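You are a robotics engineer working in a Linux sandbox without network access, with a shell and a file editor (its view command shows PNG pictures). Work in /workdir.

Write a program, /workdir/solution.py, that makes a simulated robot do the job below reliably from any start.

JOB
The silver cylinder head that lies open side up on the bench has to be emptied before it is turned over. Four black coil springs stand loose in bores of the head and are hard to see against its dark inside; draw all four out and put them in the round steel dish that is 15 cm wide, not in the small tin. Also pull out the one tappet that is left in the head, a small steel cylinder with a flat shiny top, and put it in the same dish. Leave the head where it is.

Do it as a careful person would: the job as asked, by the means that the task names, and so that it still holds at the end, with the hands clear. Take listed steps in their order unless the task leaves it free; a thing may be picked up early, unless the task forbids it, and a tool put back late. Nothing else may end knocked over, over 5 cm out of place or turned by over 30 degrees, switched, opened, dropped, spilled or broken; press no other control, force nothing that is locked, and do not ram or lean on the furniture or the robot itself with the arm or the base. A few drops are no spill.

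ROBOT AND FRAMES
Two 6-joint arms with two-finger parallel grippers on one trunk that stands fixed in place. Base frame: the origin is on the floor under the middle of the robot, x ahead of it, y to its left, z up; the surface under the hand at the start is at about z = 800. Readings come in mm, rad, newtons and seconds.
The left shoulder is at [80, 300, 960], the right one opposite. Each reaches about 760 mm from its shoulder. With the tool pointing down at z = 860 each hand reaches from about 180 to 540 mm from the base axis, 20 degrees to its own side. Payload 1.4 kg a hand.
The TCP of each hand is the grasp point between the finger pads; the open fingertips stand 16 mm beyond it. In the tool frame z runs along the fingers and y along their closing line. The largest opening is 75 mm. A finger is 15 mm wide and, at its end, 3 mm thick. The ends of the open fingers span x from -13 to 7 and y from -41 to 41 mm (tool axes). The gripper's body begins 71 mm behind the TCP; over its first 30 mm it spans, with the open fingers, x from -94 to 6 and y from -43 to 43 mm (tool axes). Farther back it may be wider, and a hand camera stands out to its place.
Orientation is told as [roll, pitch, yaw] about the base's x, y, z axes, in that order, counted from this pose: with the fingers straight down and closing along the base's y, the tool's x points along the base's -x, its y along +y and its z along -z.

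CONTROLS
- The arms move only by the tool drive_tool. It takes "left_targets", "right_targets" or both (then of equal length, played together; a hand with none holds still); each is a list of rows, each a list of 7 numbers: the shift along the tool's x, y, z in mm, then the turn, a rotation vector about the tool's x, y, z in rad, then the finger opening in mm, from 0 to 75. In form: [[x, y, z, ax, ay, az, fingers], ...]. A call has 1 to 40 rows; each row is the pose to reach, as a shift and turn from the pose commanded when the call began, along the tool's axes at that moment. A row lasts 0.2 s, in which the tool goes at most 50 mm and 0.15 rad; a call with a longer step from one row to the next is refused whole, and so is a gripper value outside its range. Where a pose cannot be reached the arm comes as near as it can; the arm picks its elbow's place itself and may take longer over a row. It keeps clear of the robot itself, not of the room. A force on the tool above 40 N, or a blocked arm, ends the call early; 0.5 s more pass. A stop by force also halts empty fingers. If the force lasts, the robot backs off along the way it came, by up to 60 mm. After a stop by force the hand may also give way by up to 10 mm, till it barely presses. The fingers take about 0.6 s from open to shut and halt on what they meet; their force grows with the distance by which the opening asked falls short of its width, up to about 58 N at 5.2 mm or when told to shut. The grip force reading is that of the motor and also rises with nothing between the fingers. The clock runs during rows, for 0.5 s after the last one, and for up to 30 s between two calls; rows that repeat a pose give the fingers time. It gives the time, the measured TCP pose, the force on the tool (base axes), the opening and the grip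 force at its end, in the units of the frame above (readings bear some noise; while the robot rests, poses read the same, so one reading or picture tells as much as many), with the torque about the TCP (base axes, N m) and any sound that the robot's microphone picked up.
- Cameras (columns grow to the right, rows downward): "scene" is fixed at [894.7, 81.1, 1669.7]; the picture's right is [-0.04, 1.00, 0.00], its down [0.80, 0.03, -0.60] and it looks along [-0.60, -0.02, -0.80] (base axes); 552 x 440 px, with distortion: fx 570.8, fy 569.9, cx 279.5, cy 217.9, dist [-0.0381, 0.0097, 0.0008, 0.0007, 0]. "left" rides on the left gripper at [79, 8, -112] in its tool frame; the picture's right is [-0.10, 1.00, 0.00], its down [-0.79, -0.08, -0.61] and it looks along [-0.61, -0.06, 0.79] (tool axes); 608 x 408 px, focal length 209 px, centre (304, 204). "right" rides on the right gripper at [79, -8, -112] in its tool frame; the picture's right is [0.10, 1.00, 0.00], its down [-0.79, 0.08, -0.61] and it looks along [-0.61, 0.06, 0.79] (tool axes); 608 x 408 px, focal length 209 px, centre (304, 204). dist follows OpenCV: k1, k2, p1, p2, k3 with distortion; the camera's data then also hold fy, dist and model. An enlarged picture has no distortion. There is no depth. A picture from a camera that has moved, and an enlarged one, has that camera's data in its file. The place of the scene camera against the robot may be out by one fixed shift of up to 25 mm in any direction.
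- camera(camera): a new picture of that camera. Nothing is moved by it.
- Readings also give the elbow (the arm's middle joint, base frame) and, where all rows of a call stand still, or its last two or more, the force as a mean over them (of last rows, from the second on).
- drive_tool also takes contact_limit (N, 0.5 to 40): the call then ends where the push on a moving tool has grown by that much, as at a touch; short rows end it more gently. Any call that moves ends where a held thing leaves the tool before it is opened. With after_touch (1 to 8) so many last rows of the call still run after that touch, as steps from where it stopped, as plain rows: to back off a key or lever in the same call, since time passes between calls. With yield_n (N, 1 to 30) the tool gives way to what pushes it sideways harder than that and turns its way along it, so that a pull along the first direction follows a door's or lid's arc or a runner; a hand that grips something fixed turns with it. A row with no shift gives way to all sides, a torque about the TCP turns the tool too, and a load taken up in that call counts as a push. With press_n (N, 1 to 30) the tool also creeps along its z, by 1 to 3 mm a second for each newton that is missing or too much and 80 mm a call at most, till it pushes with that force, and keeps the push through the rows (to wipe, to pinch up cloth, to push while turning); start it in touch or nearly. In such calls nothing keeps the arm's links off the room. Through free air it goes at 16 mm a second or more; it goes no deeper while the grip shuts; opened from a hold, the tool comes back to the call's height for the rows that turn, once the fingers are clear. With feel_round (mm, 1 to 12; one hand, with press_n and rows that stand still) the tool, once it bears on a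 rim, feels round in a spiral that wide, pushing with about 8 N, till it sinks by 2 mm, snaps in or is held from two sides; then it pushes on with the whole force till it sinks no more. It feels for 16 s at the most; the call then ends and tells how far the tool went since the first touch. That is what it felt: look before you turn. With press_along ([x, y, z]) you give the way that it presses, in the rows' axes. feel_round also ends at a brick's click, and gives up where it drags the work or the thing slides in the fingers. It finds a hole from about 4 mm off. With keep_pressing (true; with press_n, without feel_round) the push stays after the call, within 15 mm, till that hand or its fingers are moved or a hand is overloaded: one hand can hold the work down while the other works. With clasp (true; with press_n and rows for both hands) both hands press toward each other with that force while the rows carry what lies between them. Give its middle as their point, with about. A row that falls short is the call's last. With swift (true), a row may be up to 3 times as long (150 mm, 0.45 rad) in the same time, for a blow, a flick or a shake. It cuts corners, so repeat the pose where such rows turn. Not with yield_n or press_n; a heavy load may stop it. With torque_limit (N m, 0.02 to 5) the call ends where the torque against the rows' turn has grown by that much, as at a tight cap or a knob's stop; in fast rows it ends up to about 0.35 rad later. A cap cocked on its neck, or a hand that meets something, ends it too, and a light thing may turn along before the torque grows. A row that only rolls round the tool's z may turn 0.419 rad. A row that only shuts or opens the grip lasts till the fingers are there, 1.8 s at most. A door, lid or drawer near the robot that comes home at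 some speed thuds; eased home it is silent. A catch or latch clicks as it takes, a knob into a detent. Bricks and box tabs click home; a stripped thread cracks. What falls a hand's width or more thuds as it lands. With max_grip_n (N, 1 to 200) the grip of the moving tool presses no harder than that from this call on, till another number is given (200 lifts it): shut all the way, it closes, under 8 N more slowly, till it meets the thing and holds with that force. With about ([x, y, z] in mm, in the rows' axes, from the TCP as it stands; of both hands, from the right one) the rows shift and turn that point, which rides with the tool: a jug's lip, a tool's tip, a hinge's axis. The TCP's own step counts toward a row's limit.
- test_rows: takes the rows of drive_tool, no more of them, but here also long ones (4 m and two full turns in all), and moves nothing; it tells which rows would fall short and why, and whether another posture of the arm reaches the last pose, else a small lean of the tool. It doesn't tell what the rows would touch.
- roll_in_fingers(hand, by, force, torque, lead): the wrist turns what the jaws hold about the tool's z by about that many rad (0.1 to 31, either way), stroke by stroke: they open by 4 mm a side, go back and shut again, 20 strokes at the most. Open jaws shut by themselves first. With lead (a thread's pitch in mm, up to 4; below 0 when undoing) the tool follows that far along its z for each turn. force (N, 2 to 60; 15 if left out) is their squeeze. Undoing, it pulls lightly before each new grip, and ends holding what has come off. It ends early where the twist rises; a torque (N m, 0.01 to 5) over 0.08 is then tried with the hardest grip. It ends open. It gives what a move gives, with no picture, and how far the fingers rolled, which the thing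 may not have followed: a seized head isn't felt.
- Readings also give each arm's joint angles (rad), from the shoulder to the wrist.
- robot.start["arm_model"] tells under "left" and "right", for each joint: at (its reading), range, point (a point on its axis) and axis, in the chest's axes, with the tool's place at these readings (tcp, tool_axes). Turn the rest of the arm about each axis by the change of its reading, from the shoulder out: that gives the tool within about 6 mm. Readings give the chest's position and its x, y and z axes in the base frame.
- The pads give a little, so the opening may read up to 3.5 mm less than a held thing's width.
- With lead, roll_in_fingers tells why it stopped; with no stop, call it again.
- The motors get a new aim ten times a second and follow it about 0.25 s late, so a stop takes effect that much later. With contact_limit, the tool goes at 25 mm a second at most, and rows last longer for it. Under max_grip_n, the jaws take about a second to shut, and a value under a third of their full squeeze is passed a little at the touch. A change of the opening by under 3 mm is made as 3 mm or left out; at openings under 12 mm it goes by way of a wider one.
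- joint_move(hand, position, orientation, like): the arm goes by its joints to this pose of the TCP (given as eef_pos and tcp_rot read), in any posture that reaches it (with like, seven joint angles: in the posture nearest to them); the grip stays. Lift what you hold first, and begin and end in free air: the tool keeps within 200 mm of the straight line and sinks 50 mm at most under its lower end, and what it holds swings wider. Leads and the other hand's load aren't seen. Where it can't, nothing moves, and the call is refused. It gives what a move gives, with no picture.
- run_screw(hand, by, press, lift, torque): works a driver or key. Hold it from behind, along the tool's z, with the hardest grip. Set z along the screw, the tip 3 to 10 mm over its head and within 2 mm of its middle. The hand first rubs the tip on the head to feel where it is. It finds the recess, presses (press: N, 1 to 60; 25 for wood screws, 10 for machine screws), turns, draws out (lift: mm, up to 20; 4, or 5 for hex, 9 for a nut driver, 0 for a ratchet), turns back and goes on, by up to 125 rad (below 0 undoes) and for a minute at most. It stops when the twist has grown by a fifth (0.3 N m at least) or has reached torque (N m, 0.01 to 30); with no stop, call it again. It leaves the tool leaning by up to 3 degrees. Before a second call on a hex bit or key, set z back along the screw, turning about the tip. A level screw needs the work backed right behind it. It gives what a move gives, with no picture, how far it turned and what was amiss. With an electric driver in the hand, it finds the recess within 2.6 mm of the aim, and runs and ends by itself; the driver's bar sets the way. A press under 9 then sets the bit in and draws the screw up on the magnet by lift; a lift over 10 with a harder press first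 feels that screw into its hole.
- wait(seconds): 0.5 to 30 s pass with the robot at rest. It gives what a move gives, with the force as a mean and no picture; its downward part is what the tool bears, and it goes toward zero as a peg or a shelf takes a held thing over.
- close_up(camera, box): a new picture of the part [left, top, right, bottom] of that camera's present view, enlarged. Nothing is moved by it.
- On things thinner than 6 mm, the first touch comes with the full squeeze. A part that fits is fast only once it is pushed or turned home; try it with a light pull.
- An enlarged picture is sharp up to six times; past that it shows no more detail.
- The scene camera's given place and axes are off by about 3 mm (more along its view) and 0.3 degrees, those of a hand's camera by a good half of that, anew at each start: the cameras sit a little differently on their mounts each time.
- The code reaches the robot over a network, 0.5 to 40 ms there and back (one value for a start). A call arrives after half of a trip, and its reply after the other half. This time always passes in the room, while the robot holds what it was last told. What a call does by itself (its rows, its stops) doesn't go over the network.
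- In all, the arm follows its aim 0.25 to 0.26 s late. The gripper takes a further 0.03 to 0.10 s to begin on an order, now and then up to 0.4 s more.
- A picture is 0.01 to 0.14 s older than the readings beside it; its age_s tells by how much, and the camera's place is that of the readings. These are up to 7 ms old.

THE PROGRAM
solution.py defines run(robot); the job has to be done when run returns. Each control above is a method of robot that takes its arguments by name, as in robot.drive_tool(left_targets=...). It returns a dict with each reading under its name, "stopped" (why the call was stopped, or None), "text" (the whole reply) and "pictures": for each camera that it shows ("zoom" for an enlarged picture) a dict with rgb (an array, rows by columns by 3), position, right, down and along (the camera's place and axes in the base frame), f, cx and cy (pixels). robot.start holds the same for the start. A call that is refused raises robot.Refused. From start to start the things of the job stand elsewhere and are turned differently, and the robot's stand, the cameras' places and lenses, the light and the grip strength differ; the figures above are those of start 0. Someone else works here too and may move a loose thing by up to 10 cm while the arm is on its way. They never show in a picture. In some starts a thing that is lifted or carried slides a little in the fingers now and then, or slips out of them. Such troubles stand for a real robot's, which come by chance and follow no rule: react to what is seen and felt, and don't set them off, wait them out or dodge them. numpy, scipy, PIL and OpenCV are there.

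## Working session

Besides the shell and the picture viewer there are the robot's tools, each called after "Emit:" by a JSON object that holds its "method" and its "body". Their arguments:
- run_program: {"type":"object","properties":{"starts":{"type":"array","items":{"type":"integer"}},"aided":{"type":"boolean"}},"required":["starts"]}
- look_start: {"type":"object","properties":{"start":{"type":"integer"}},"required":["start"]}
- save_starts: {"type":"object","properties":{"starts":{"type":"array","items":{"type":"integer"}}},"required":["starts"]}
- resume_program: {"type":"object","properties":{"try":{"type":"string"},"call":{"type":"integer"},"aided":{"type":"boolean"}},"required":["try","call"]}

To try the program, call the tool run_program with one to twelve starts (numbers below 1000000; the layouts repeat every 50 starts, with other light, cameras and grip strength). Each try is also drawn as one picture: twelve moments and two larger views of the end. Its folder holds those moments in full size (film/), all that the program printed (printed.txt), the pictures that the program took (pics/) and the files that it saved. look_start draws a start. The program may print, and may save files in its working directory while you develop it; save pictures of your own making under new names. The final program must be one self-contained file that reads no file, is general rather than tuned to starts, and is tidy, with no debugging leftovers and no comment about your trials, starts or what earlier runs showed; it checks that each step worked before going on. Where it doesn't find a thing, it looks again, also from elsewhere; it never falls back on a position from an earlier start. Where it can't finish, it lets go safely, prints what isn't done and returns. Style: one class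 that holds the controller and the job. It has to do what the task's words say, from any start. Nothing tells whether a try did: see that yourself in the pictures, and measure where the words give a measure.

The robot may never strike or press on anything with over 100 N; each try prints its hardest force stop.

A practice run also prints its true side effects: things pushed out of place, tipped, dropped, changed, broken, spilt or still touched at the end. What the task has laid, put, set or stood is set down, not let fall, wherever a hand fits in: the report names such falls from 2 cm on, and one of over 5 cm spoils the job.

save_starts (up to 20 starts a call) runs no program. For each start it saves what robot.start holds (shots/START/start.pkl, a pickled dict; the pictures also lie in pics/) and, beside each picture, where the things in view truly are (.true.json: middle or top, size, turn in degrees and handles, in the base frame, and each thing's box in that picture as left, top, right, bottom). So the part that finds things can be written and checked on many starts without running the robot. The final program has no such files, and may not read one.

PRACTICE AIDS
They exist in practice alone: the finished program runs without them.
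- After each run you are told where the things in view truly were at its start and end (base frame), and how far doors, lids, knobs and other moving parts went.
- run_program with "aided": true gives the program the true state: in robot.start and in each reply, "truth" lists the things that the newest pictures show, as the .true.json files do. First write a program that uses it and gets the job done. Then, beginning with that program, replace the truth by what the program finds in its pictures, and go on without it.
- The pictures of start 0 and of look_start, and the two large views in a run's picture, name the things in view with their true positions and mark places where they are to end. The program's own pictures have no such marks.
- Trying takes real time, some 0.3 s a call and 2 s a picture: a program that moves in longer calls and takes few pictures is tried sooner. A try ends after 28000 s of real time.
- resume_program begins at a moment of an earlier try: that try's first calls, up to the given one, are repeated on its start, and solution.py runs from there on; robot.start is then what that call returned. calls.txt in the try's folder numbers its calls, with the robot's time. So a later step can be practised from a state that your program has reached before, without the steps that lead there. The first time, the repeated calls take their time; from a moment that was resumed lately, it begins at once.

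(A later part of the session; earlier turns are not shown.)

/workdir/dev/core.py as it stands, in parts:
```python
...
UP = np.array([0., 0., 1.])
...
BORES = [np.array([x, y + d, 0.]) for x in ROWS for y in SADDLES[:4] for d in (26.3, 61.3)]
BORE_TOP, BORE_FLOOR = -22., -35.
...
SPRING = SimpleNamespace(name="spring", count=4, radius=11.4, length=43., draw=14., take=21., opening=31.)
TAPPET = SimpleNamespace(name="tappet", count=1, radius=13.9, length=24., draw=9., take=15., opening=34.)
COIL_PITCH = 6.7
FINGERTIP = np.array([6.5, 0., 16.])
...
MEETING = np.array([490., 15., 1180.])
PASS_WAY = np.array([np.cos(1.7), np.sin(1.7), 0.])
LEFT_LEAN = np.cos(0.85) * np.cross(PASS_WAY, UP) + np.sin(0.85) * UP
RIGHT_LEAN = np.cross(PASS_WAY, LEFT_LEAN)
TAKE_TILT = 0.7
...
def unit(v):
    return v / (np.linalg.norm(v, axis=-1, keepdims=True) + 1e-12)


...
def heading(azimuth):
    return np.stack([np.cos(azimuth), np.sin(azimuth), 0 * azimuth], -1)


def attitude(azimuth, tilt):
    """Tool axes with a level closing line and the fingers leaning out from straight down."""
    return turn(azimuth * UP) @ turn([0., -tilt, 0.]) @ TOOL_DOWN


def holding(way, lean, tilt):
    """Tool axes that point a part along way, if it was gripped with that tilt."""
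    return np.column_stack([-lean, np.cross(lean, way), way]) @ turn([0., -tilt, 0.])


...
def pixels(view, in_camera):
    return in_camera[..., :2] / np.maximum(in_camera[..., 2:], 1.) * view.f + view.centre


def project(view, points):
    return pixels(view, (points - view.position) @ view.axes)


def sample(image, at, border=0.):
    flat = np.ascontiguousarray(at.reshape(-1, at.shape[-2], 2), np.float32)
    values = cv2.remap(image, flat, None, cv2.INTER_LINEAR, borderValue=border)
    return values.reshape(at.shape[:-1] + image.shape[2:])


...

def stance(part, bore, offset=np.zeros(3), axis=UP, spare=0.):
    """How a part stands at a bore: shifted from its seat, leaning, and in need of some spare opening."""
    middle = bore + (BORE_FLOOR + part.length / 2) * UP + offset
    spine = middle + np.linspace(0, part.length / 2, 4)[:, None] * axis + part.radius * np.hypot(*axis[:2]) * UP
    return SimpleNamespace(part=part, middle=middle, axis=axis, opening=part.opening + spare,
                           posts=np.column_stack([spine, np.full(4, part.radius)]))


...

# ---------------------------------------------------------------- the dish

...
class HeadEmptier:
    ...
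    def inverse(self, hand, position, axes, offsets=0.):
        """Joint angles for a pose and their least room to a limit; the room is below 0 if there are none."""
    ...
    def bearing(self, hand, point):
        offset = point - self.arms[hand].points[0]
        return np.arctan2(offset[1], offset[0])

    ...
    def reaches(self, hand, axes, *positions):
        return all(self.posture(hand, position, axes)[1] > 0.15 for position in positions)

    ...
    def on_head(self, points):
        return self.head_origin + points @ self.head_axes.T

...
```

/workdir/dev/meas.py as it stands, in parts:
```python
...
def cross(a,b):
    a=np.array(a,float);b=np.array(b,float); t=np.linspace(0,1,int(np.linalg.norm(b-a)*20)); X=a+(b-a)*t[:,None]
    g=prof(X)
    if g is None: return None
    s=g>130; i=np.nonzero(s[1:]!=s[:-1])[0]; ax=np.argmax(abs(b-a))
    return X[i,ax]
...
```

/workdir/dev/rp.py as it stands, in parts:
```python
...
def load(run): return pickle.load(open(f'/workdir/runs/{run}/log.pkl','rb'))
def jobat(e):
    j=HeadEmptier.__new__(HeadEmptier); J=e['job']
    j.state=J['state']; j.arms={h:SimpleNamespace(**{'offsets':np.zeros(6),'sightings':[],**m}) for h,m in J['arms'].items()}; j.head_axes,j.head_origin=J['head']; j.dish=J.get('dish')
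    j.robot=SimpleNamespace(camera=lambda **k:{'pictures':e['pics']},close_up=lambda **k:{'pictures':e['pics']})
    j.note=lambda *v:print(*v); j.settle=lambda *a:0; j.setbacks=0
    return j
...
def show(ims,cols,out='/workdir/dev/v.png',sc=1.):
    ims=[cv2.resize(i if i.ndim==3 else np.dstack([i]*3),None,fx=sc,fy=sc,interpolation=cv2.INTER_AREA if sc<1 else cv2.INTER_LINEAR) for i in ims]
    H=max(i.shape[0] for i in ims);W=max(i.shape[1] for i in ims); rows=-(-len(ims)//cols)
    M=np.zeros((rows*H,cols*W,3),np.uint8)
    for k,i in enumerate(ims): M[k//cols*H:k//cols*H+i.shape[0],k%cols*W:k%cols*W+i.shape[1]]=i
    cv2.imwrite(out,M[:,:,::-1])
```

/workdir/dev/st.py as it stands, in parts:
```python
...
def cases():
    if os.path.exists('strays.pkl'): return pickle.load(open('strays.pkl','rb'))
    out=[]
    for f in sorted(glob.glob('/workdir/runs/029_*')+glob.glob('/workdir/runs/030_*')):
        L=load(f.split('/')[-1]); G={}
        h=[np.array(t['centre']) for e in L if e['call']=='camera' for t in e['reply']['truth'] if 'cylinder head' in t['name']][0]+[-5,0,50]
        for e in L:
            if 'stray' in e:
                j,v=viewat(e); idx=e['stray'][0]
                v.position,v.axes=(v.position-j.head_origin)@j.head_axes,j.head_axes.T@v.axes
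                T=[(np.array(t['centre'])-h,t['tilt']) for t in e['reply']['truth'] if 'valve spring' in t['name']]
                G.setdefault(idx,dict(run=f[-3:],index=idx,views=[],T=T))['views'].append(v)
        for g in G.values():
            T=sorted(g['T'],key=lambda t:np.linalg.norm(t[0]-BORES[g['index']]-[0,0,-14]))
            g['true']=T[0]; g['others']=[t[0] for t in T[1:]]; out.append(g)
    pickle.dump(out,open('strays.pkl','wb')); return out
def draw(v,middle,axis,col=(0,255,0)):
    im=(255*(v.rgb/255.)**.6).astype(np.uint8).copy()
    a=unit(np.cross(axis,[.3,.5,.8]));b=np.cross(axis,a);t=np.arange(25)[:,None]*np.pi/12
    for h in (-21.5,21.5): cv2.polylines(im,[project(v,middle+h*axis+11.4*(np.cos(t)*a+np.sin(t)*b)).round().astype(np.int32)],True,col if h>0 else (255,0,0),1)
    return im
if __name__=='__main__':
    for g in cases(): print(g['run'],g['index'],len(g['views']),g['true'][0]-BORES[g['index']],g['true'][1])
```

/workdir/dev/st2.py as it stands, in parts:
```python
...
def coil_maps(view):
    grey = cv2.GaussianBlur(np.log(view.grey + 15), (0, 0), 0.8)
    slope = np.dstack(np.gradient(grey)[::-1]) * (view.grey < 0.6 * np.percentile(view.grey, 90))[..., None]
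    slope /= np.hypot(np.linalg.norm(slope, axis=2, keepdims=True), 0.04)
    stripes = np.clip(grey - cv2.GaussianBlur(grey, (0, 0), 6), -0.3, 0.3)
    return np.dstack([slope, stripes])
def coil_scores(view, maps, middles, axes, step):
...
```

```bash
cd /workdir/dev && cat > st3.py <<'EOF'
from st2 import *
def ref(g):
    random=np.random.default_rng(0); views=g['views']; maps=[coil_maps(v) for v in views]
    c,t=g['true']; t=np.radians(min(t,180-t))
    az=random.uniform(0,6.283,4000)
    G=np.hstack([c+random.normal(size=(4000,3))*1.,np.sin(t)*heading(az)+np.cos(t)*UP])
    for step,scatter,keep in ((1.5,1,30),(1.5,.5,10),(1.5,0,1)):
        G[:,3:]=unit(G[:,3:])
        s=sum(coil_scores(v,m,G[:,:3],G[:,3:],step) for v,m in zip(views,maps))/len(views)-0.01*((G[:,:3]-c)**2).sum(1)
        best=G[np.argsort(-s)[:keep]]; ch=np.repeat(best,1200//keep,0)
        G=np.vstack([best,ch+random.normal(size=ch.shape)*scatter*np.repeat([1,.05],3)])
    return best[0,:3],best[0,3:],s.max()
C=cases(); ims=[]
for g in C:
    m,a,s=ref(g); g['ref']=(m,a); print(g['run'],g['index'],m-g['true'][0],int(np.degrees(np.arccos(a[2]))),g['true'][1],'%.2f'%s,end=' | ')
    im=draw(g['views'][0],m,a); c=project(g['views'][0],m).astype(int)
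    im=cv2.copyMakeBorder(im,120,120,120,120,cv2.BORDER_CONSTANT); ims.append(im[c[1]+20:c[1]+220,c[0]+20:c[0]+220])
pickle.dump(C,open('strays.pkl','wb')); show(ims,8,sc=.85)
EOF
python3 st3.py
```

```text
181 6 [0.5 0.3 0.5] 62 60 0.15 | 182 6 [-0.1  0.2  0.2] 50 51 -0.04 | 183 6 [-0.3  0.  -0.4] 52 52 -0.07 | 184 6 [-0.1 -0.4 -0.6] 71 69 0.08 | 200 6 [0.5 0.7 0.5] 41 38 0.00 | 201 6 [ 1.1 -0.9  0.8] 34 35 0.06 | 202 6 [ 0.4 -0.4 -0. ] 75 74 0.14 | 203 6 [ 0.4 -0.4  0. ] 90 90 0.25 | 204 6 [ 0.5 -0.4  1.4] 53 56 -0.05 | 204 5 [ 1.  -0.7  0.6] 12 16 0.11 | 204 3 [ 0.3  1.1 -0.1] 71 71 0.01 | 205 6 [ 1.  -0.3  0.6] 56 54 0.18 | 205 5 [-0.   0.6  0.2] 69 68 0.02 | 205 3 [0.8 0.7 1.3] 46 47 0.11 | 206 6 [-1.  -0.3 -0.5] 61 58 -0.03 | 206 5 [ 0.2 -0.5 -0.2] 45 50 -0.12 | 206 3 [0.2 0.3 0.8] 40 42 0.09 | 207 6 [-0.1  0.2 -0.3] 53 50 0.14 | 207 5 [ 0.4 -0.  -0.1] 56 53 0.09 | 207 3 [ 0.1 -0.6  0.5] 37 39 0.18 | 208 6 [-0.   0.5  0.6] 17 20 0.06 | 208 5 [-0.1 -0.3 -0.4] 47 50 -0.10 | 208 3 [ 1.1 -0.5 -0. ] 63 64 0.05 | 209 6 [ 0.4 -0.2  0.1] 82 82 0.20 | 209 5 [ 0.4 -1.   0.7] 65 59 -0.06 | 209 3 [1.  1.4 0.4] 56 59 0.06 | 210 6 [0.1 0.2 0.2] 79 78 -0.00 | 210 5 [-0.2 -0.3 -0.3] 79 80 0.10 | 210 3 [ 0.1  0.3 -0.1] 0 0 0.02 | 211 6 [-0.4 -1.1 -0.7] 66 62 -0.06 | 211 5 [ 1.1 -0.2  0.3] 3 0 0.03 | 211 3 [-0.2 -0.3 -0.5] 48 49 -0.12 | 
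```

View /workdir/dev/v.png

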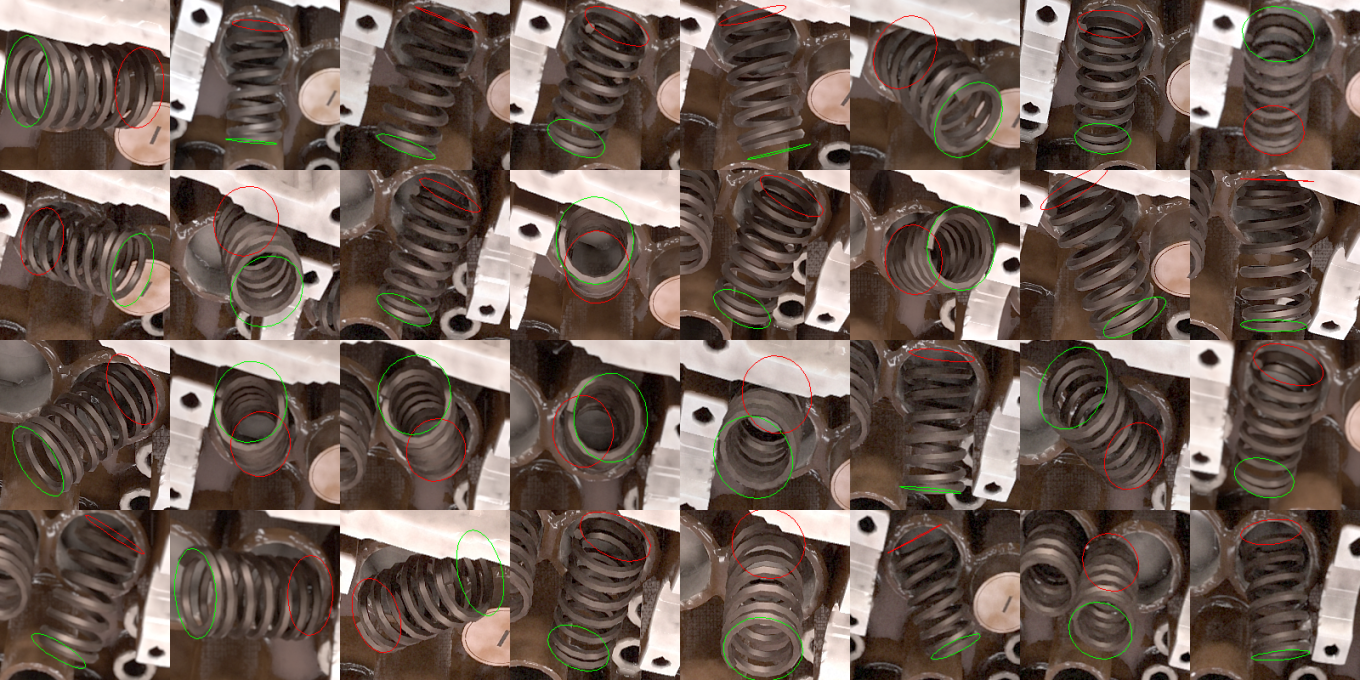

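```bash
cd /workdir/dev && cat > st4.py <<'EOF'
from st import *
import time,sys
P=dict(al=1.,w=1.5,br=.3,bl=1.5,n=12000,z=.01,eps=.04,ex=.03)
for a in sys.argv[1:]:
    k,v=a.split('='); P[k]=float(v)
def coil_maps(view):
    grey = cv2.GaussianBlur(np.log(view.grey + 15), (0, 0), 0.8)
    bright = cv2.dilate(view.grey, np.ones((3,3))) > 0.6 * np.percentile(view.grey, 90)
    dy, dx = np.gradient(grey) * ~bright
    doubled = (dx + 1j * dy) ** 2 / (dx ** 2 + dy ** 2 + P['eps'] ** 2)
    stripes = np.clip(grey - cv2.GaussianBlur(grey, (0, 0), 6), -0.3, 0.3) * ~bright
    return cv2.GaussianBlur(np.dstack([doubled.real, doubled.imag, stripes, bright]).astype(np.float32),(0,0),P['bl'])
def coil_scores(view, maps, middles, axes, step):
    height, angle = (g.ravel() for g in np.meshgrid(np.linspace(-20., 20, int(42/step)), np.linspace(-1.3, 1.3, int(18/step))))
    side = unit(np.cross(axes, view.position - middles))
    frames = (np.stack([np.cross(side, axes), side, axes], 1) @ view.axes).astype(np.float32)
    o=((middles - view.position) @ view.axes)[:, None].astype(np.float32)
    at, onward = (pixels(view, o + (10.5 * heading(angle + s) + (height + s)[:, None] * UP).astype(np.float32) @ frames) for s in (0, 0.05))
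    wire, seen = unit(onward - at), sample(maps, at)
    agree = -seen[...,0]*(wire[...,0]**2-wire[...,1]**2)-seen[...,1]*2*wire[...,0]*wire[...,1]
    wave = np.exp(1j * (2 * np.pi * height / COIL_PITCH - angle))
    return (agree - P['al']*np.hypot(seen[...,0],seen[...,1])*.5 - P['br']*seen[...,3]).mean(1) + P['w'] * np.abs(seen[..., 2] @ wave) / len(wave)
def find(views,bore,others):
    random=np.random.default_rng(0); maps=[coil_maps(v) for v in views]; n=int(P['n'])
    g=np.hstack([bore+[3,0,-10]+random.normal(size=(n,3))*[18,16,8],unit(random.normal(size=(n,3)))])
    for step,scatter,keep in ((2.5,3.5,300),(2.5,2.5,150),(2,1.5,60),(1.5,1,30),(1.5,.5,10),(1.5,0,1)):
        g[:,3:]=unit(g[:,3:])
        s=sum(coil_scores(v,m,g[:,:3],g[:,3:],step) for v,m in zip(views,maps))/len(views)
        if len(others): s-=P['ex']*np.clip(24-cdist(g[:,:2],np.array(others)[:,:2]).min(1),0,None)
        s-=P['z']*(((g[:,:3]-bore-[3,0,-10])/[18,16,8])**2).sum(1)
        best=g[np.argsort(-s)[:keep]]
        ch=np.repeat(best,2400//keep,0)
        g=np.vstack([best,ch+random.normal(size=ch.shape)*scatter*np.repeat([1,.05],3)])
    m,a=best[0,:3],best[0,3:]
    return m,a*np.sign(a[2]),s.max()
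if __name__=='__main__':
    R=[]
    for g in cases():
        m,a,s=find(g['views'],BORES[g['index']],g['others'])
        rm,ra=g['ref']; e=m-g['true'][0]
        sr=sum(coil_scores(v,coil_maps(v),rm[None],ra[None],1.5)[0] for v in g['views'])/3
        R.append((abs(e@a),np.linalg.norm(np.cross(e,a)),np.degrees(np.arccos(min(1,abs(a@ra)))),s,sr))
        if R[-1][0]>5 or R[-1][1]>3 or R[-1][2]>12: print('  ',g['run'],g['index'],e,'along %.1f across %.1f ang %d s %.2f ref %.2f'%R[-1])
    R=np.array(R); np.set_printoptions(precision=2); print(sys.argv[1:],'med',np.median(R,0),'min s',R[:,3].min())
EOF
(python3 st4.py > o1.txt & python3 st4.py al=0 > o2.txt; wait; python3 st4.py al=1 eps=0.08 > o3.txt & python3 st4.py al=1.5 br=.5 > o4.txt; wait); cat o1.txt o2.txt o3.txt o4.txt
```

```text
   181 6 [ 5.3  0.6 -4.9] along 4.0 across 6.1 ang 0 s 0.21 ref 0.21
   182 6 [ 4.   1.  -2.9] along 1.3 across 4.9 ang 2 s 0.16 ref 0.13
   183 6 [ 4.9  0.6 -5.5] along 0.4 across 7.4 ang 6 s 0.15 ref 0.13
   200 6 [ 5.9  1.  -4.2] along 0.4 across 7.2 ang 6 s 0.16 ref 0.12
   204 5 [2.1 1.  3.8] along 2.7 across 3.5 ang 13 s 0.12 ref 0.11
   206 6 [ 3.7  1.2 -2.5] along 1.3 across 4.5 ang 7 s 0.17 ref 0.13
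   206 5 [ 3.   0.8 -3.1] along 0.1 across 4.3 ang 2 s 0.13 ref 0.11
   207 3 [-4.4  0.2  3.8] along 5.7 across 1.5 ang 10 s 0.24 ref 0.21
   208 6 [ 12.    6.7 -11.7] along 17.9 across 2.0 ang 26 s 0.11 ref 0.04
   209 5 [ 5.6 -1.2 -4.3] along 2.3 across 6.8 ang 10 s 0.14 ref 0.12
   210 3 [  7.6  -0.1 -12.3] along 14.4 across 0.6 ang 32 s 0.15 ref 0.13
   211 6 [ 3.   0.4 -3.6] along 0.5 across 4.6 ang 6 s 0.17 ref 0.13
   211 5 [ -7.1  15.2 -14.4] along 14.7 across 16.5 ang 31 s 0.15 ref 0.17
[] med [2.09 2.01 2.7  0.18 0.18] min s 0.11223740008223253
   181 6 [ 5.7  0.7 -5.4] along 4.5 across 6.5 ang 1 s 0.44 ref 0.43
   182 6 [ 4.6  1.1 -3.6] along 1.4 across 5.8 ang 2 s 0.39 ref 0.36
   183 6 [ 5.3  0.8 -6.2] along 0.5 across 8.1 ang 5 s 0.35 ref 0.33
   200 6 [ 6.1  0.9 -4.5] along 0.4 across 7.6 ang 5 s 0.37 ref 0.33
   201 6 [-4.2  6.6 13.2] along 10.7 across 11.0 ang 38 s 0.41 ref 0.37
   204 5 [1.4 0.9 5.3] along 4.2 across 3.5 ang 15 s 0.35 ref 0.30
   205 3 [ 0.5  4.5 -3.1] along 2.3 across 5.0 ang 9 s 0.49 ref 0.44
   206 6 [ 5.1  2.7 -3.1] along 2.7 across 5.9 ang 7 s 0.37 ref 0.33
   206 5 [ 3.2  0.6 -2.7] along 0.1 across 4.2 ang 4 s 0.32 ref 0.30
   208 6 [ 11.8   6.3 -12.5] along 18.3 across 0.4 ang 31 s 0.36 ref 0.19
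   209 5 [ 6.5 -1.3 -5.4] along 2.2 across 8.3 ang 11 s 0.37 ref 0.34
   210 3 [  8.6   1.5 -14.9] along 17.2 across 1.5 ang 35 s 0.40 ref 0.31
   211 6 [ 3.3  0.9 -4.7] along 0.6 across 5.7 ang 5 s 0.39 ref 0.34
   211 5 [56.4 -6.5 -8.9] along 42.0 across 39.2 ang 41 s 0.46 ref 0.39
   211 3 [-16.8  -1.1   1.2] along 7.9 across 14.9 ang 77 s 0.37 ref 0.32
['al=0'] med [2.2  2.07 4.04 0.41 0.4 ] min s 0.31856727250585726
   181 6 [ 4.9  0.5 -4.4] along 3.7 across 5.5 ang 0 s 0.19 ref 0.19
   182 6 [ 4.3  1.1 -3.4] along 1.2 across 5.4 ang 2 s 0.15 ref 0.13
   183 6 [ 4.3  0.4 -5.3] along 0.7 across 6.8 ang 6 s 0.15 ref 0.13
   184 6 [ 3.9 -0.3 -2.3] along 2.7 across 3.6 ang 3 s 0.20 ref 0.18
   200 6 [ 7.5  0.5 -4.8] along 0.6 across 8.9 ang 6 s 0.15 ref 0.11
   204 5 [2.8 1.7 3.8] along 2.4 across 4.4 ang 15 s 0.09 ref 0.08
   204 3 [ 4.   1.  -2.4] along 2.6 across 3.9 ang 2 s 0.19 ref 0.18
   205 3 [-3.   4.7  1.1] along 2.9 across 4.9 ang 12 s 0.18 ref 0.16
   206 6 [ 4.5  1.9 -3. ] along 2.0 across 5.4 ang 8 s 0.16 ref 0.12
   206 5 [ 3.6 -0.2 -2.7] along 0.0 across 4.5 ang 6 s 0.13 ref 0.12
   207 3 [-5.1  0.1  4.9] along 6.9 across 1.4 ang 10 s 0.19 ref 0.16
   208 6 [ 12.2   6.2 -13.3] along 19.0 across 0.6 ang 27 s 0.09 ref 0.01
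   209 5 [ 6.5 -1.3 -5.5] along 2.1 across 8.4 ang 11 s 0.14 ref 0.12
   211 6 [ 2.8  0.5 -3.7] along 0.5 across 4.6 ang 5 s 0.17 ref 0.14
   211 5 [ -7.2  14.8 -13.1] along 13.6 across 16.1 ang 32 s 0.12 ref 0.14
   211 3 [ 0.2 -1.5 -6.5] along 4.0 across 5.3 ang 4 s 0.13 ref 0.12
['al=1', 'eps=0.08'] med [2.11 2.46 3.88 0.16 0.15] min s 0.08565706676958577
   181 6 [ 4.9  0.7 -4.3] along 3.8 across 5.3 ang 1 s 0.09 ref 0.09
   182 6 [ 3.7  1.  -2.8] along 1.2 across 4.6 ang 2 s 0.04 ref 0.02
   200 6 [ 5.5  0.9 -3.6] along 0.0 across 6.6 ang 5 s 0.05 ref 0.01
   204 5 [1.9 0.8 4.6] along 3.5 across 3.6 ang 14 s -0.00 ref -0.03
   204 3 [ 4.1  0.7 -2.2] along 2.7 across 3.9 ang 4 s 0.09 ref 0.08
   206 6 [ 3.7  1.2 -2.4] along 1.4 across 4.3 ang 7 s 0.06 ref 0.02
   207 3 [-1.7  1.   1. ] along 1.7 across 1.4 ang 13 s 0.09 ref 0.07
   208 6 [ 7.3  1.4 -0.6] along 5.0 across 5.6 ang 22 s 0.01 ref -0.10
   209 5 [ 4.3 -0.6 -4.8] along 0.8 across 6.4 ang 10 s 0.03 ref 0.01
   211 6 [ 2.7  0.4 -2.7] along 0.7 across 3.8 ang 6 s 0.06 ref 0.03
['al=1.5', 'br=.5'] med [1.73 1.95 2.78 0.07 0.07] min s -0.0006080183692651411
```

```bash
cd /workdir/dev && cat > st5.py <<'EOF'
import st4
from st4 import *
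C=[g for g in cases() if g['ref'][1][0]>0.5 and g['true'][1]<70]
for p in (6.0,6.2,6.4,6.6,6.8,7.0,7.3):
    st4.COIL_PITCH=p; o=[]
    for w in (0,1):
        P['w']=w; o.append(np.mean([sum(coil_scores(v,coil_maps(v),g['true'][0][None],g['ref'][1][None],1.)[0] for v in g['views'])/3 for g in C]))
    print(p,'%.4f'%(o[1]-o[0]))
st4.COIL_PITCH=6.7
for w,al in ((0,1.5),(1.5,1.5)):
  P['w']=w;P['al']=al
  print([round(np.mean([sum(coil_scores(v,coil_maps(v),g['true'][0][None]+d*unit(g['true'][0]-g['views'][0].position),g['ref'][1][None],1.)[0] for v in g['views'])/3 for g in C]),3).item() for d in (-9,-6,-3,0,3,6,9,12)])
EOF
python3 st5.py
```

```text
6.0 0.0444
6.2 0.0540
6.4 0.0573
6.6 0.0552
6.8 0.0496
7.0 0.0422
7.3 0.0308
[-0.064, -0.054, -0.045, -0.039, -0.037, -0.038, -0.041, -0.046]
[-0.006, 0.01, 0.027, 0.04, 0.047, 0.049, 0.047, 0.041]
```

```bash
cd /workdir/dev && sed -i 's/^def coil_maps/COIL_PITCH=P.get("p",6.45)\ndef coil_maps/' st4.py && (python3 st4.py al=1.5 br=.5 > o1.txt & python3 st4.py al=1.5 br=.3 w=2.5 > o2.txt; wait; python3 st4.py al=1.5 br=.4 w=2.5 p=6.35 > o3.txt & python3 st4.py al=1.8 br=.5 bl=1 w=2 > o4.txt; wait); cat o1.txt o2.txt o3.txt o4.txt
```

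```text
   181 6 [ 4.1  0.7 -3.4] along 3.0 across 4.4 ang 0 s 0.09 ref 0.10
   182 6 [ 3.4  1.  -2.1] along 1.3 across 3.9 ang 2 s 0.05 ref 0.03
   183 6 [ 3.6  0.6 -1.4] along 1.7 across 3.5 ang 3 s 0.06 ref 0.05
   200 6 [ 4.8  0.5 -3.2] along 0.1 across 5.8 ang 4 s 0.06 ref 0.02
   204 5 [2.  1.2 4.7] along 3.5 across 4.0 ang 16 s -0.01 ref -0.04
   204 3 [ 3.7  0.5 -1.6] along 2.6 across 3.2 ang 5 s 0.11 ref 0.09
   206 6 [ 3.1  1.  -1.6] along 1.4 across 3.4 ang 8 s 0.08 ref 0.03
   207 3 [-2.6  1.1  2. ] along 3.1 across 1.6 ang 13 s 0.09 ref 0.07
   208 6 [ 7.6  1.6 -1.1] along 5.6 across 5.5 ang 22 s 0.01 ref -0.10
   209 5 [ 3.4 -1.5 -2.6] along 1.3 across 4.3 ang 13 s 0.04 ref 0.01
   210 6 [ 5.9 -1.5 -0.7] along 6.0 across 1.3 ang 7 s 0.05 ref 0.03
   210 3 [ 3.5  0.4 -3. ] along 3.3 across 3.3 ang 4 s 0.04 ref 0.02
   211 6 [ 2.5  0.2 -2.3] along 0.7 across 3.4 ang 6 s 0.06 ref 0.02
['al=1.5', 'br=.5'] med [1.86 1.84 2.98 0.07 0.06] min s -0.006749165577840034
   181 6 [ 3.2  0.6 -2.6] along 2.4 across 3.4 ang 1 s 0.15 ref 0.16
   182 6 [ 3.4  1.  -2.2] along 1.3 across 4.0 ang 3 s 0.11 ref 0.08
   183 6 [ 4.3  0.5 -5. ] along 0.6 across 6.6 ang 7 s 0.12 ref 0.10
   200 6 [ 6.5  0.3 -4.1] along 0.4 across 7.6 ang 5 s 0.12 ref 0.07
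   204 3 [ 4.1  0.7 -2.2] along 2.7 across 3.9 ang 5 s 0.18 ref 0.16
   206 6 [ 4.   1.5 -2.5] along 1.6 across 4.7 ang 8 s 0.14 ref 0.08
   207 3 [-2.7  1.   2.5] along 3.5 across 1.4 ang 13 s 0.10 ref 0.08
   208 6 [ 7.2 -0.7 -0.3] along 4.7 across 5.5 ang 26 s 0.01 ref -0.03
   209 5 [ 3.5 -1.3 -2.7] along 1.3 across 4.4 ang 13 s 0.10 ref 0.07
   210 6 [ 6.8 -1.  -3.7] along 6.5 across 4.4 ang 5 s 0.11 ref 0.09
   211 6 [ 2.5  0.1 -2. ] along 0.7 across 3.1 ang 6 s 0.12 ref 0.08
['al=1.5', 'br=.3', 'w=2.5'] med [1.53 2.12 3.7  0.12 0.09] min s 0.011742404489777206
   181 6 [ 4.8  0.7 -4.3] along 3.5 across 5.5 ang 1 s 0.15 ref 0.16
   183 6 [ 5.1  0.7 -3.2] along 1.6 across 5.9 ang 4 s 0.13 ref 0.11
   200 6 [ 3.7  0.  -2.2] along 0.1 across 4.3 ang 5 s 0.12 ref 0.07
   204 5 [0.9 0.6 5.7] along 4.9 across 3.2 ang 14 s 0.01 ref 0.01
   204 3 [ 4.   0.6 -2. ] along 2.6 across 3.7 ang 5 s 0.19 ref 0.16
   205 6 [ 4.6  0.6 -2.2] along 5.0 across 1.1 ang 0 s 0.08 ref 0.07
   208 6 [6.6 0.8 0.7] along 3.4 across 5.7 ang 22 s 0.01 ref -0.06
   209 5 [ 3.3 -1.2 -2.2] along 1.4 across 3.9 ang 13 s 0.11 ref 0.06
   210 6 [ 5.2 -1.5 -2.3] along 5.3 across 2.5 ang 5 s 0.10 ref 0.07
['al=1.5', 'br=.4', 'w=2.5', 'p=6.35'] med [1.51 1.96 4.69 0.12 0.08] min s 0.005296719226053487
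   182 6 [ 3.7  1.1 -2.4] along 1.3 across 4.3 ang 3 s -0.03 ref -0.05
   183 6 [ 5.9  0.9 -3.7] along 1.7 across 6.8 ang 5 s -0.01 ref -0.03
   200 6 [ 4.4  0.5 -2.4] along 0.4 across 5.0 ang 5 s -0.00 ref -0.06
   204 5 [0.7 0.8 6. ] along 5.2 across 3.1 ang 14 s -0.09 ref -0.09
   204 3 [ 4.1  0.7 -2.2] along 2.7 across 3.9 ang 4 s 0.04 ref 0.01
   206 6 [ 3.8  1.2 -2.4] along 1.4 across 4.4 ang 7 s 0.01 ref -0.05
   208 6 [ 8.3  1.7 -1.3] along 6.2 across 5.9 ang 21 s -0.07 ref -0.15
   209 5 [ 3.3 -1.3 -2.8] along 1.1 across 4.3 ang 13 s -0.03 ref -0.07
   210 6 [ 6.4 -2.2 -2.4] along 6.7 across 2.5 ang 4 s -0.02 ref -0.05
   211 6 [ 2.4  0.2 -2. ] along 0.7 across 3.0 ang 7 s -0.01 ref -0.06
['al=1.8', 'br=.5', 'bl=1', 'w=2'] med [ 1.76  1.93  3.43 -0.   -0.02] min s -0.08924744765546787
```

```bash
cd /workdir/dev && python3 - <<'EOF'
s=open('core.py').read()
a=s.index("def stance(part, bore"); b=s.index("# ---------------------------------------------------------------- the dish")
new='''def seat(part, bore):
    return bore + (BORE_FLOOR + part.length / 2) * UP


def stance(part, middle, axis=UP, spare=0.):
    """How a part stands or lies, the posts that stand for it, and the opening that fits round it."""
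    spine = middle + np.linspace(-0.5, 0.5, 7)[:, None] * part.length * axis + part.radius * np.hypot(*axis[:2]) * UP
    return SimpleNamespace(part=part, middle=middle, axis=axis, opening=part.opening + spare,
                           posts=np.column_stack([spine, np.full(7, part.radius)]))


def coil_map(view):
    """For each pixel: the slope of brightness with its angle doubled, the fine stripes, and if it is bare metal."""
    grey = cv2.GaussianBlur(np.log(view.grey + 15), (0, 0), 0.8)
    metal = cv2.dilate(view.grey, np.ones((3, 3))) > 0.6 * np.percentile(view.grey, 90)
    down, right = np.gradient(grey) * ~metal
    doubled = (right + 1j * down) ** 2 / (right ** 2 + down ** 2 + 0.04 ** 2)
    stripes = np.clip(grey - cv2.GaussianBlur(grey, (0, 0), 6), -0.3, 0.3) * ~metal
    return cv2.GaussianBlur(np.dstack([doubled.real, doubled.imag, stripes, metal]).astype(np.float32), (0, 0), 1.5)


def coil_scores(view, coils, middles, axes):
    """How well the picture shows wire on the near side of a spring with each of these middles and axes."""
    height, angle = np.reshape(np.meshgrid(np.linspace(-20, 20, 21), np.linspace(-1.3, 1.3, 9)), (2, -1))
    side = unit(np.cross(axes, view.position - middles))
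    frames = np.stack([np.cross(side, axes), side, axes, middles - view.position], 1) @ view.axes
    wires = (np.column_stack([10.5 * heading(angle + step)[:, :2], height + step, np.ones_like(angle)])
             for step in (0, 0.05))
    at, onward = (pixels(view, wire.astype(np.float32) @ frames.astype(np.float32)) for wire in wires)
    seen = sample(coils, at)
    slope, wire = seen[..., 0] + 1j * seen[..., 1], unit(onward - at) @ [1, -1j]
    wave = np.exp(1j * (2 * np.pi * height / COIL_PITCH - angle))
    return (-((slope * wire ** 2).real + 0.75 * np.abs(slope) + 0.45 * seen[..., 3]).mean(1)
            + 2 * np.abs((seen[..., 2] * wave).mean(1)))


def locate_spring(views, near, others):
    """Middle, axis and score of a spring that lies anyhow near a place; all is in the head's frame."""
    random, maps = np.random.default_rng(0), [coil_map(view) for view in views]
    centre, spread = np.r_[near[:2], -10.], np.array([18., 16., 8.])
    guesses = np.hstack([centre + random.normal(size=(10000, 3)) * spread, random.normal(size=(10000, 3))])
    for scatter, keep in ((3.5, 300), (2.5, 150), (1.5, 60), (1, 30), (0.5, 10), (0, 1)):
        middles, axes = guesses[:, :3], unit(guesses[:, 3:] * np.sign(guesses[:, 5:]))
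        score = np.mean([coil_scores(*pair, middles, axes) for pair in zip(views, maps)], 0)
        doubt = 0.01 * (((middles - centre) / spread) ** 2).sum(1)
        doubt += sum(0.03 * np.maximum(24 - np.linalg.norm((middles - other)[:, :2], axis=1), 0) for other in others)
        best = np.argsort(doubt - score)[:keep]
        children = np.repeat(np.hstack([middles, axes])[best], 2400 // keep, 0)
        guesses = children + random.normal(size=children.shape) * scatter * np.repeat([1, 0.05], 3)
    return middles[best[0]], axes[best[0]], score[best[0]]


'''
s=s[:a]+new+s[b:]
s=s.replace("COIL_PITCH = 6.7","COIL_PITCH = 6.4")
open('core.py','w').write(s)
EOF
cat > st6.py <<'EOF'
from st import *
import sys,time
mode=sys.argv[1]; np.set_printoptions(precision=2)
for g in cases():
    b=BORES[g['index']]; t=time.time()
    if mode=='pos':
        m,a,s=locate_spring(g['views'],b,g['others']); e=m-g['true'][0]
        print(g['run'],g['index'],'%.1f %.1f %d s %.2f'%(abs(e@a),np.linalg.norm(np.cross(e,a)),np.degrees(np.arccos(min(1,abs(a@g['ref'][1])))),s),end=' | ')
    elif g['index']==5:
        o=[x for x in g['others']+[g['true'][0]] if abs(x[1]-28)>3]
        m,a,s=locate_spring(g['views'],BORES[4],o); print('up',m-seat(SPRING,BORES[4]),a,'%.2f'%s,time.time()-t)
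    elif g['index']==3:
        m,a,s=locate_spring(g['views'],BORES[2],g['others']+[g['true'][0]]); print('neg',m-BORES[2],a,'%.2f'%s)
EOF
python3 st6.py pos > o1.txt & python3 st6.py neg > o2.txt; wait; cat o1.txt; echo; sort o2.txt; python3 -c "
from rp import *
L=load('030_start204'); e=[e for e in L if 'stray' in e][0]; print(e['job']['arms']['right']['limits'])"
```

```text
181 6 4.1 7.2 2 s 0.13 | 182 6 1.6 3.3 3 s 0.09 | 183 6 1.3 5.0 6 s 0.09 | 184 6 2.2 1.9 7 s 0.13 | 200 6 0.6 2.6 4 s 0.09 | 201 6 0.2 2.5 3 s 0.09 | 202 6 2.5 0.5 2 s 0.16 | 203 6 1.4 0.5 2 s 0.19 | 204 6 0.2 1.3 1 s 0.07 | 204 5 2.2 4.1 15 s 0.04 | 204 3 2.2 4.3 7 s 0.15 | 205 6 5.1 0.5 1 s 0.07 | 205 5 1.7 3.6 5 s 0.14 | 205 3 2.3 1.7 2 s 0.10 | 206 6 2.3 3.7 9 s 0.12 | 206 5 1.1 3.6 3 s 0.08 | 206 3 0.1 1.8 0 s 0.14 | 207 6 3.5 0.4 2 s 0.08 | 207 5 2.7 0.9 2 s 0.08 | 207 3 2.3 2.6 12 s 0.10 | 208 6 5.8 5.7 22 s 0.03 | 208 5 1.7 1.0 3 s 0.08 | 208 3 0.8 1.3 1 s 0.12 | 209 6 1.5 0.9 5 s 0.17 | 209 5 1.3 5.1 14 s 0.07 | 209 3 4.2 5.3 6 s 0.11 | 210 6 6.2 3.4 6 s 0.08 | 210 5 0.5 0.3 0 s 0.16 | 210 3 1.3 2.2 4 s 0.08 | 211 6 1.6 1.7 9 s 0.10 | 211 5 0.7 1.2 1 s 0.08 | 211 3 3.0 2.0 2 s 0.10 | 
neg [ -5.11  -1.76 -16.54] [-0.53  0.36  0.77] 0.02
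neg [ -5.23   0.32 -17.48] [-0.38  0.33  0.87] 0.03
neg [ -5.37   2.85 -19.89] [-0.55 -0.05  0.83] 0.02
neg [ -5.4   -2.63 -18.42] [-0.49  0.37  0.79] 0.03
neg [ -6.22  -1.46 -15.33] [-0.55  0.29  0.78] 0.02
neg [ -8.7   -2.24 -13.96] [-0.62  0.29  0.73] 0.01
neg [ -9.41   3.41 -12.93] [-0.45 -0.03  0.89] 0.03
neg [ 25.1   22.41 -18.83] [ 0.39 -0.81  0.44] 0.04
up [ 1.38 -1.42  1.11] [0.02 0.07 1.  ] 0.05 2.6614322662353516
up [-0.14  1.56  3.33] [-0.03  0.03  1.  ] 0.10 2.4203884601593018
up [0.18 2.39 2.99] [-0.05 -0.02  1.  ] 0.11 3.67108154296875
up [0.23 1.49 6.09] [-0.07  0.03  1.  ] 0.10 2.192230224609375
up [0.3 1.5 2.6] [-0.04  0.02  1.  ] 0.12 1.943213939666748
up [0.63 2.12 4.78] [-0.09 -0.01  1.  ] 0.12 2.265624523162842
up [1.45 2.13 2.39] [-0.07 -0.01  1.  ] 0.13 3.3484458923339844
up [3.18 2.12 3.32] [-0.1  -0.01  1.  ] 0.11 2.5211267471313477
[[-2.6  3. ]
 [-1.5  2.1]
 [ 0.   3.1]
 [-1.5  1.5]
 [ 0.   3.1]
 [-2.1  2.1]]
```

```bash
cd /workdir/dev && cat > st7.py <<'EOF'
from rp import *
np.set_printoptions(precision=2)
for run in ('030_start204','030_start206','030_start211'):
    L=load(run); e=[e for e in L if 'stray' in e][0]; j=jobat(e)
    if run.endswith('204'):
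      for t in np.arange(-0.6,2.2,0.2):
        g=holding(PASS_WAY,RIGHT_LEAN,t); way=np.array([np.sin(t),0,np.cos(t)]); end=FINGERTIP+29*way
        w=unit(PASS_WAY+.7*LEFT_LEAN)
        print('%.1f'%t,[(round(float(j.inverse('right',MEETING-d*w-g@end,g)[1]),2)) for d in (0,120)],j.inverse('right',MEETING-g@end,g)[0])
    for b in (3,6):
        p=j.on_head(BORES[b]+[15,0,-10]); az=j.bearing('right',p)
        print(run,b,p,[round(float(t),2) for t in np.arange(-.3,1,.05) if j.reaches('right',attitude(az,t),p-attitude(az,t)@FINGERTIP,p-attitude(az,t)@FINGERTIP+45*UP)][:1])
EOF
python3 st7.py
```

```text
-0.6 [-1.0, -1.0] [ 0.31  2.19  0.3   1.74  0.41 -1.71]
-0.4 [-1.0, -1.0] [ 0.27  2.07  0.3   1.74  0.19 -1.53]
-0.2 [-1.0, -1.0] [ 0.24  1.33  0.3   1.62 -0.14  1.1 ]
0.0 [-1.0, -1.0] [ 0.22  0.66  1.24 -0.32  0.09  2.26]
0.2 [0.23, 0.1] [0.21 0.57 1.13 0.38 0.27 1.78]
0.4 [0.36, 0.27] [0.22 0.48 1.16 0.53 0.47 1.7 ]
0.6 [0.37, 0.47] [0.24 0.38 1.19 0.62 0.69 1.69]
0.8 [0.36, 0.58] [0.29 0.31 1.2  0.7  0.93 1.7 ]
1.0 [0.33, 0.52] [0.36 0.26 1.17 0.78 1.18 1.73]
1.2 [0.28, 0.45] [0.44 0.25 1.1  0.88 1.44 1.78]
1.4 [0.22, 0.38] [0.54 0.29 0.98 1.01 1.71 1.84]
1.6 [0.13, 0.29] [0.64 0.4  0.77 1.2  1.97 1.93]
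1.8 [-1.0, 0.18] [0.72 0.75 0.3  1.67 2.21 2.05]
2.0 [-1.0, 0.02] [0.8  0.88 0.3  1.74 2.42 2.22]
030_start204 3 [ 546.91 -196.38  920.  ] [0.35]
030_start204 6 [551.19 -56.35 920.  ] [0.55]
030_start206 3 [ 598.74 -146.81  920.  ] [0.6]
030_start206 6 [600.34  -6.72 920.  ] [0.8]
030_start211 3 [ 499.73 -245.17  920.  ] [0.2]
030_start211 6 [ 497.1 -105.1  920. ] [0.3]
```

```bash
cd /workdir/dev && cat > st8.py <<'EOF'
from rp import *
np.set_printoptions(precision=2)
L=load('028_start31'); e=[e for e in L if 'job' in e][-1]; j=jobat(e)
for a in np.arange(-1.,1.1,0.2):
    w=np.cos(a)*PASS_WAY-np.sin(a)*RIGHT_LEAN
    t=holding(-w,LEFT_LEAN,TAKE_TILT); p=MEETING-21*w-t@FINGERTIP
    q,r=j.inverse('left',p,t); print('%.1f'%a,w,round(r,2),q)
t=1.0; g=holding(PASS_WAY,RIGHT_LEAN,t); print(g@[np.sin(t+.3),0,np.cos(t+.3)]@RIGHT_LEAN)
EOF
python3 st8.py
```

```text
-1.0 [ 0.56  0.62 -0.56] -1.0 [ 0.41  1.16  1.13 -1.74  1.18  2.17]
-0.8 [ 0.44  0.76 -0.47] -1.0 [ 0.38  0.99  1.4  -1.74  1.09  2.  ]
-0.6 [ 0.31  0.87 -0.37] -1.0 [ 0.36  0.82  1.6  -1.74  1.04  1.81]
-0.4 [ 0.17  0.95 -0.26] -1.0 [ 0.35  0.66  1.77 -1.74  1.01  1.6 ]
-0.2 [ 0.02  0.99 -0.13] -0.06 [ 0.36  0.49  1.92 -1.59  1.03  1.37]
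-0.0 [-0.13  0.99 -0.  ] 0.18 [ 0.38  0.34  2.01 -1.35  1.09  1.15]
0.2 [-0.27  0.95  0.13] 0.43 [ 0.41  0.2   2.05 -1.11  1.2   0.94]
0.4 [-0.41  0.88  0.26] 0.65 [ 0.47  0.1   2.05 -0.88  1.35  0.75]
0.6 [-0.53  0.76  0.37] 0.85 [ 0.53  0.04  2.02 -0.69  1.53  0.6 ]
0.8 [-0.62  0.62  0.47] 1.01 [ 0.61  0.02  1.96 -0.53  1.74  0.46]
1.0 [-0.7   0.45  0.56] 1.14 [ 0.68  0.03  1.88 -0.4   1.96  0.34]
-0.2955202066613396
```

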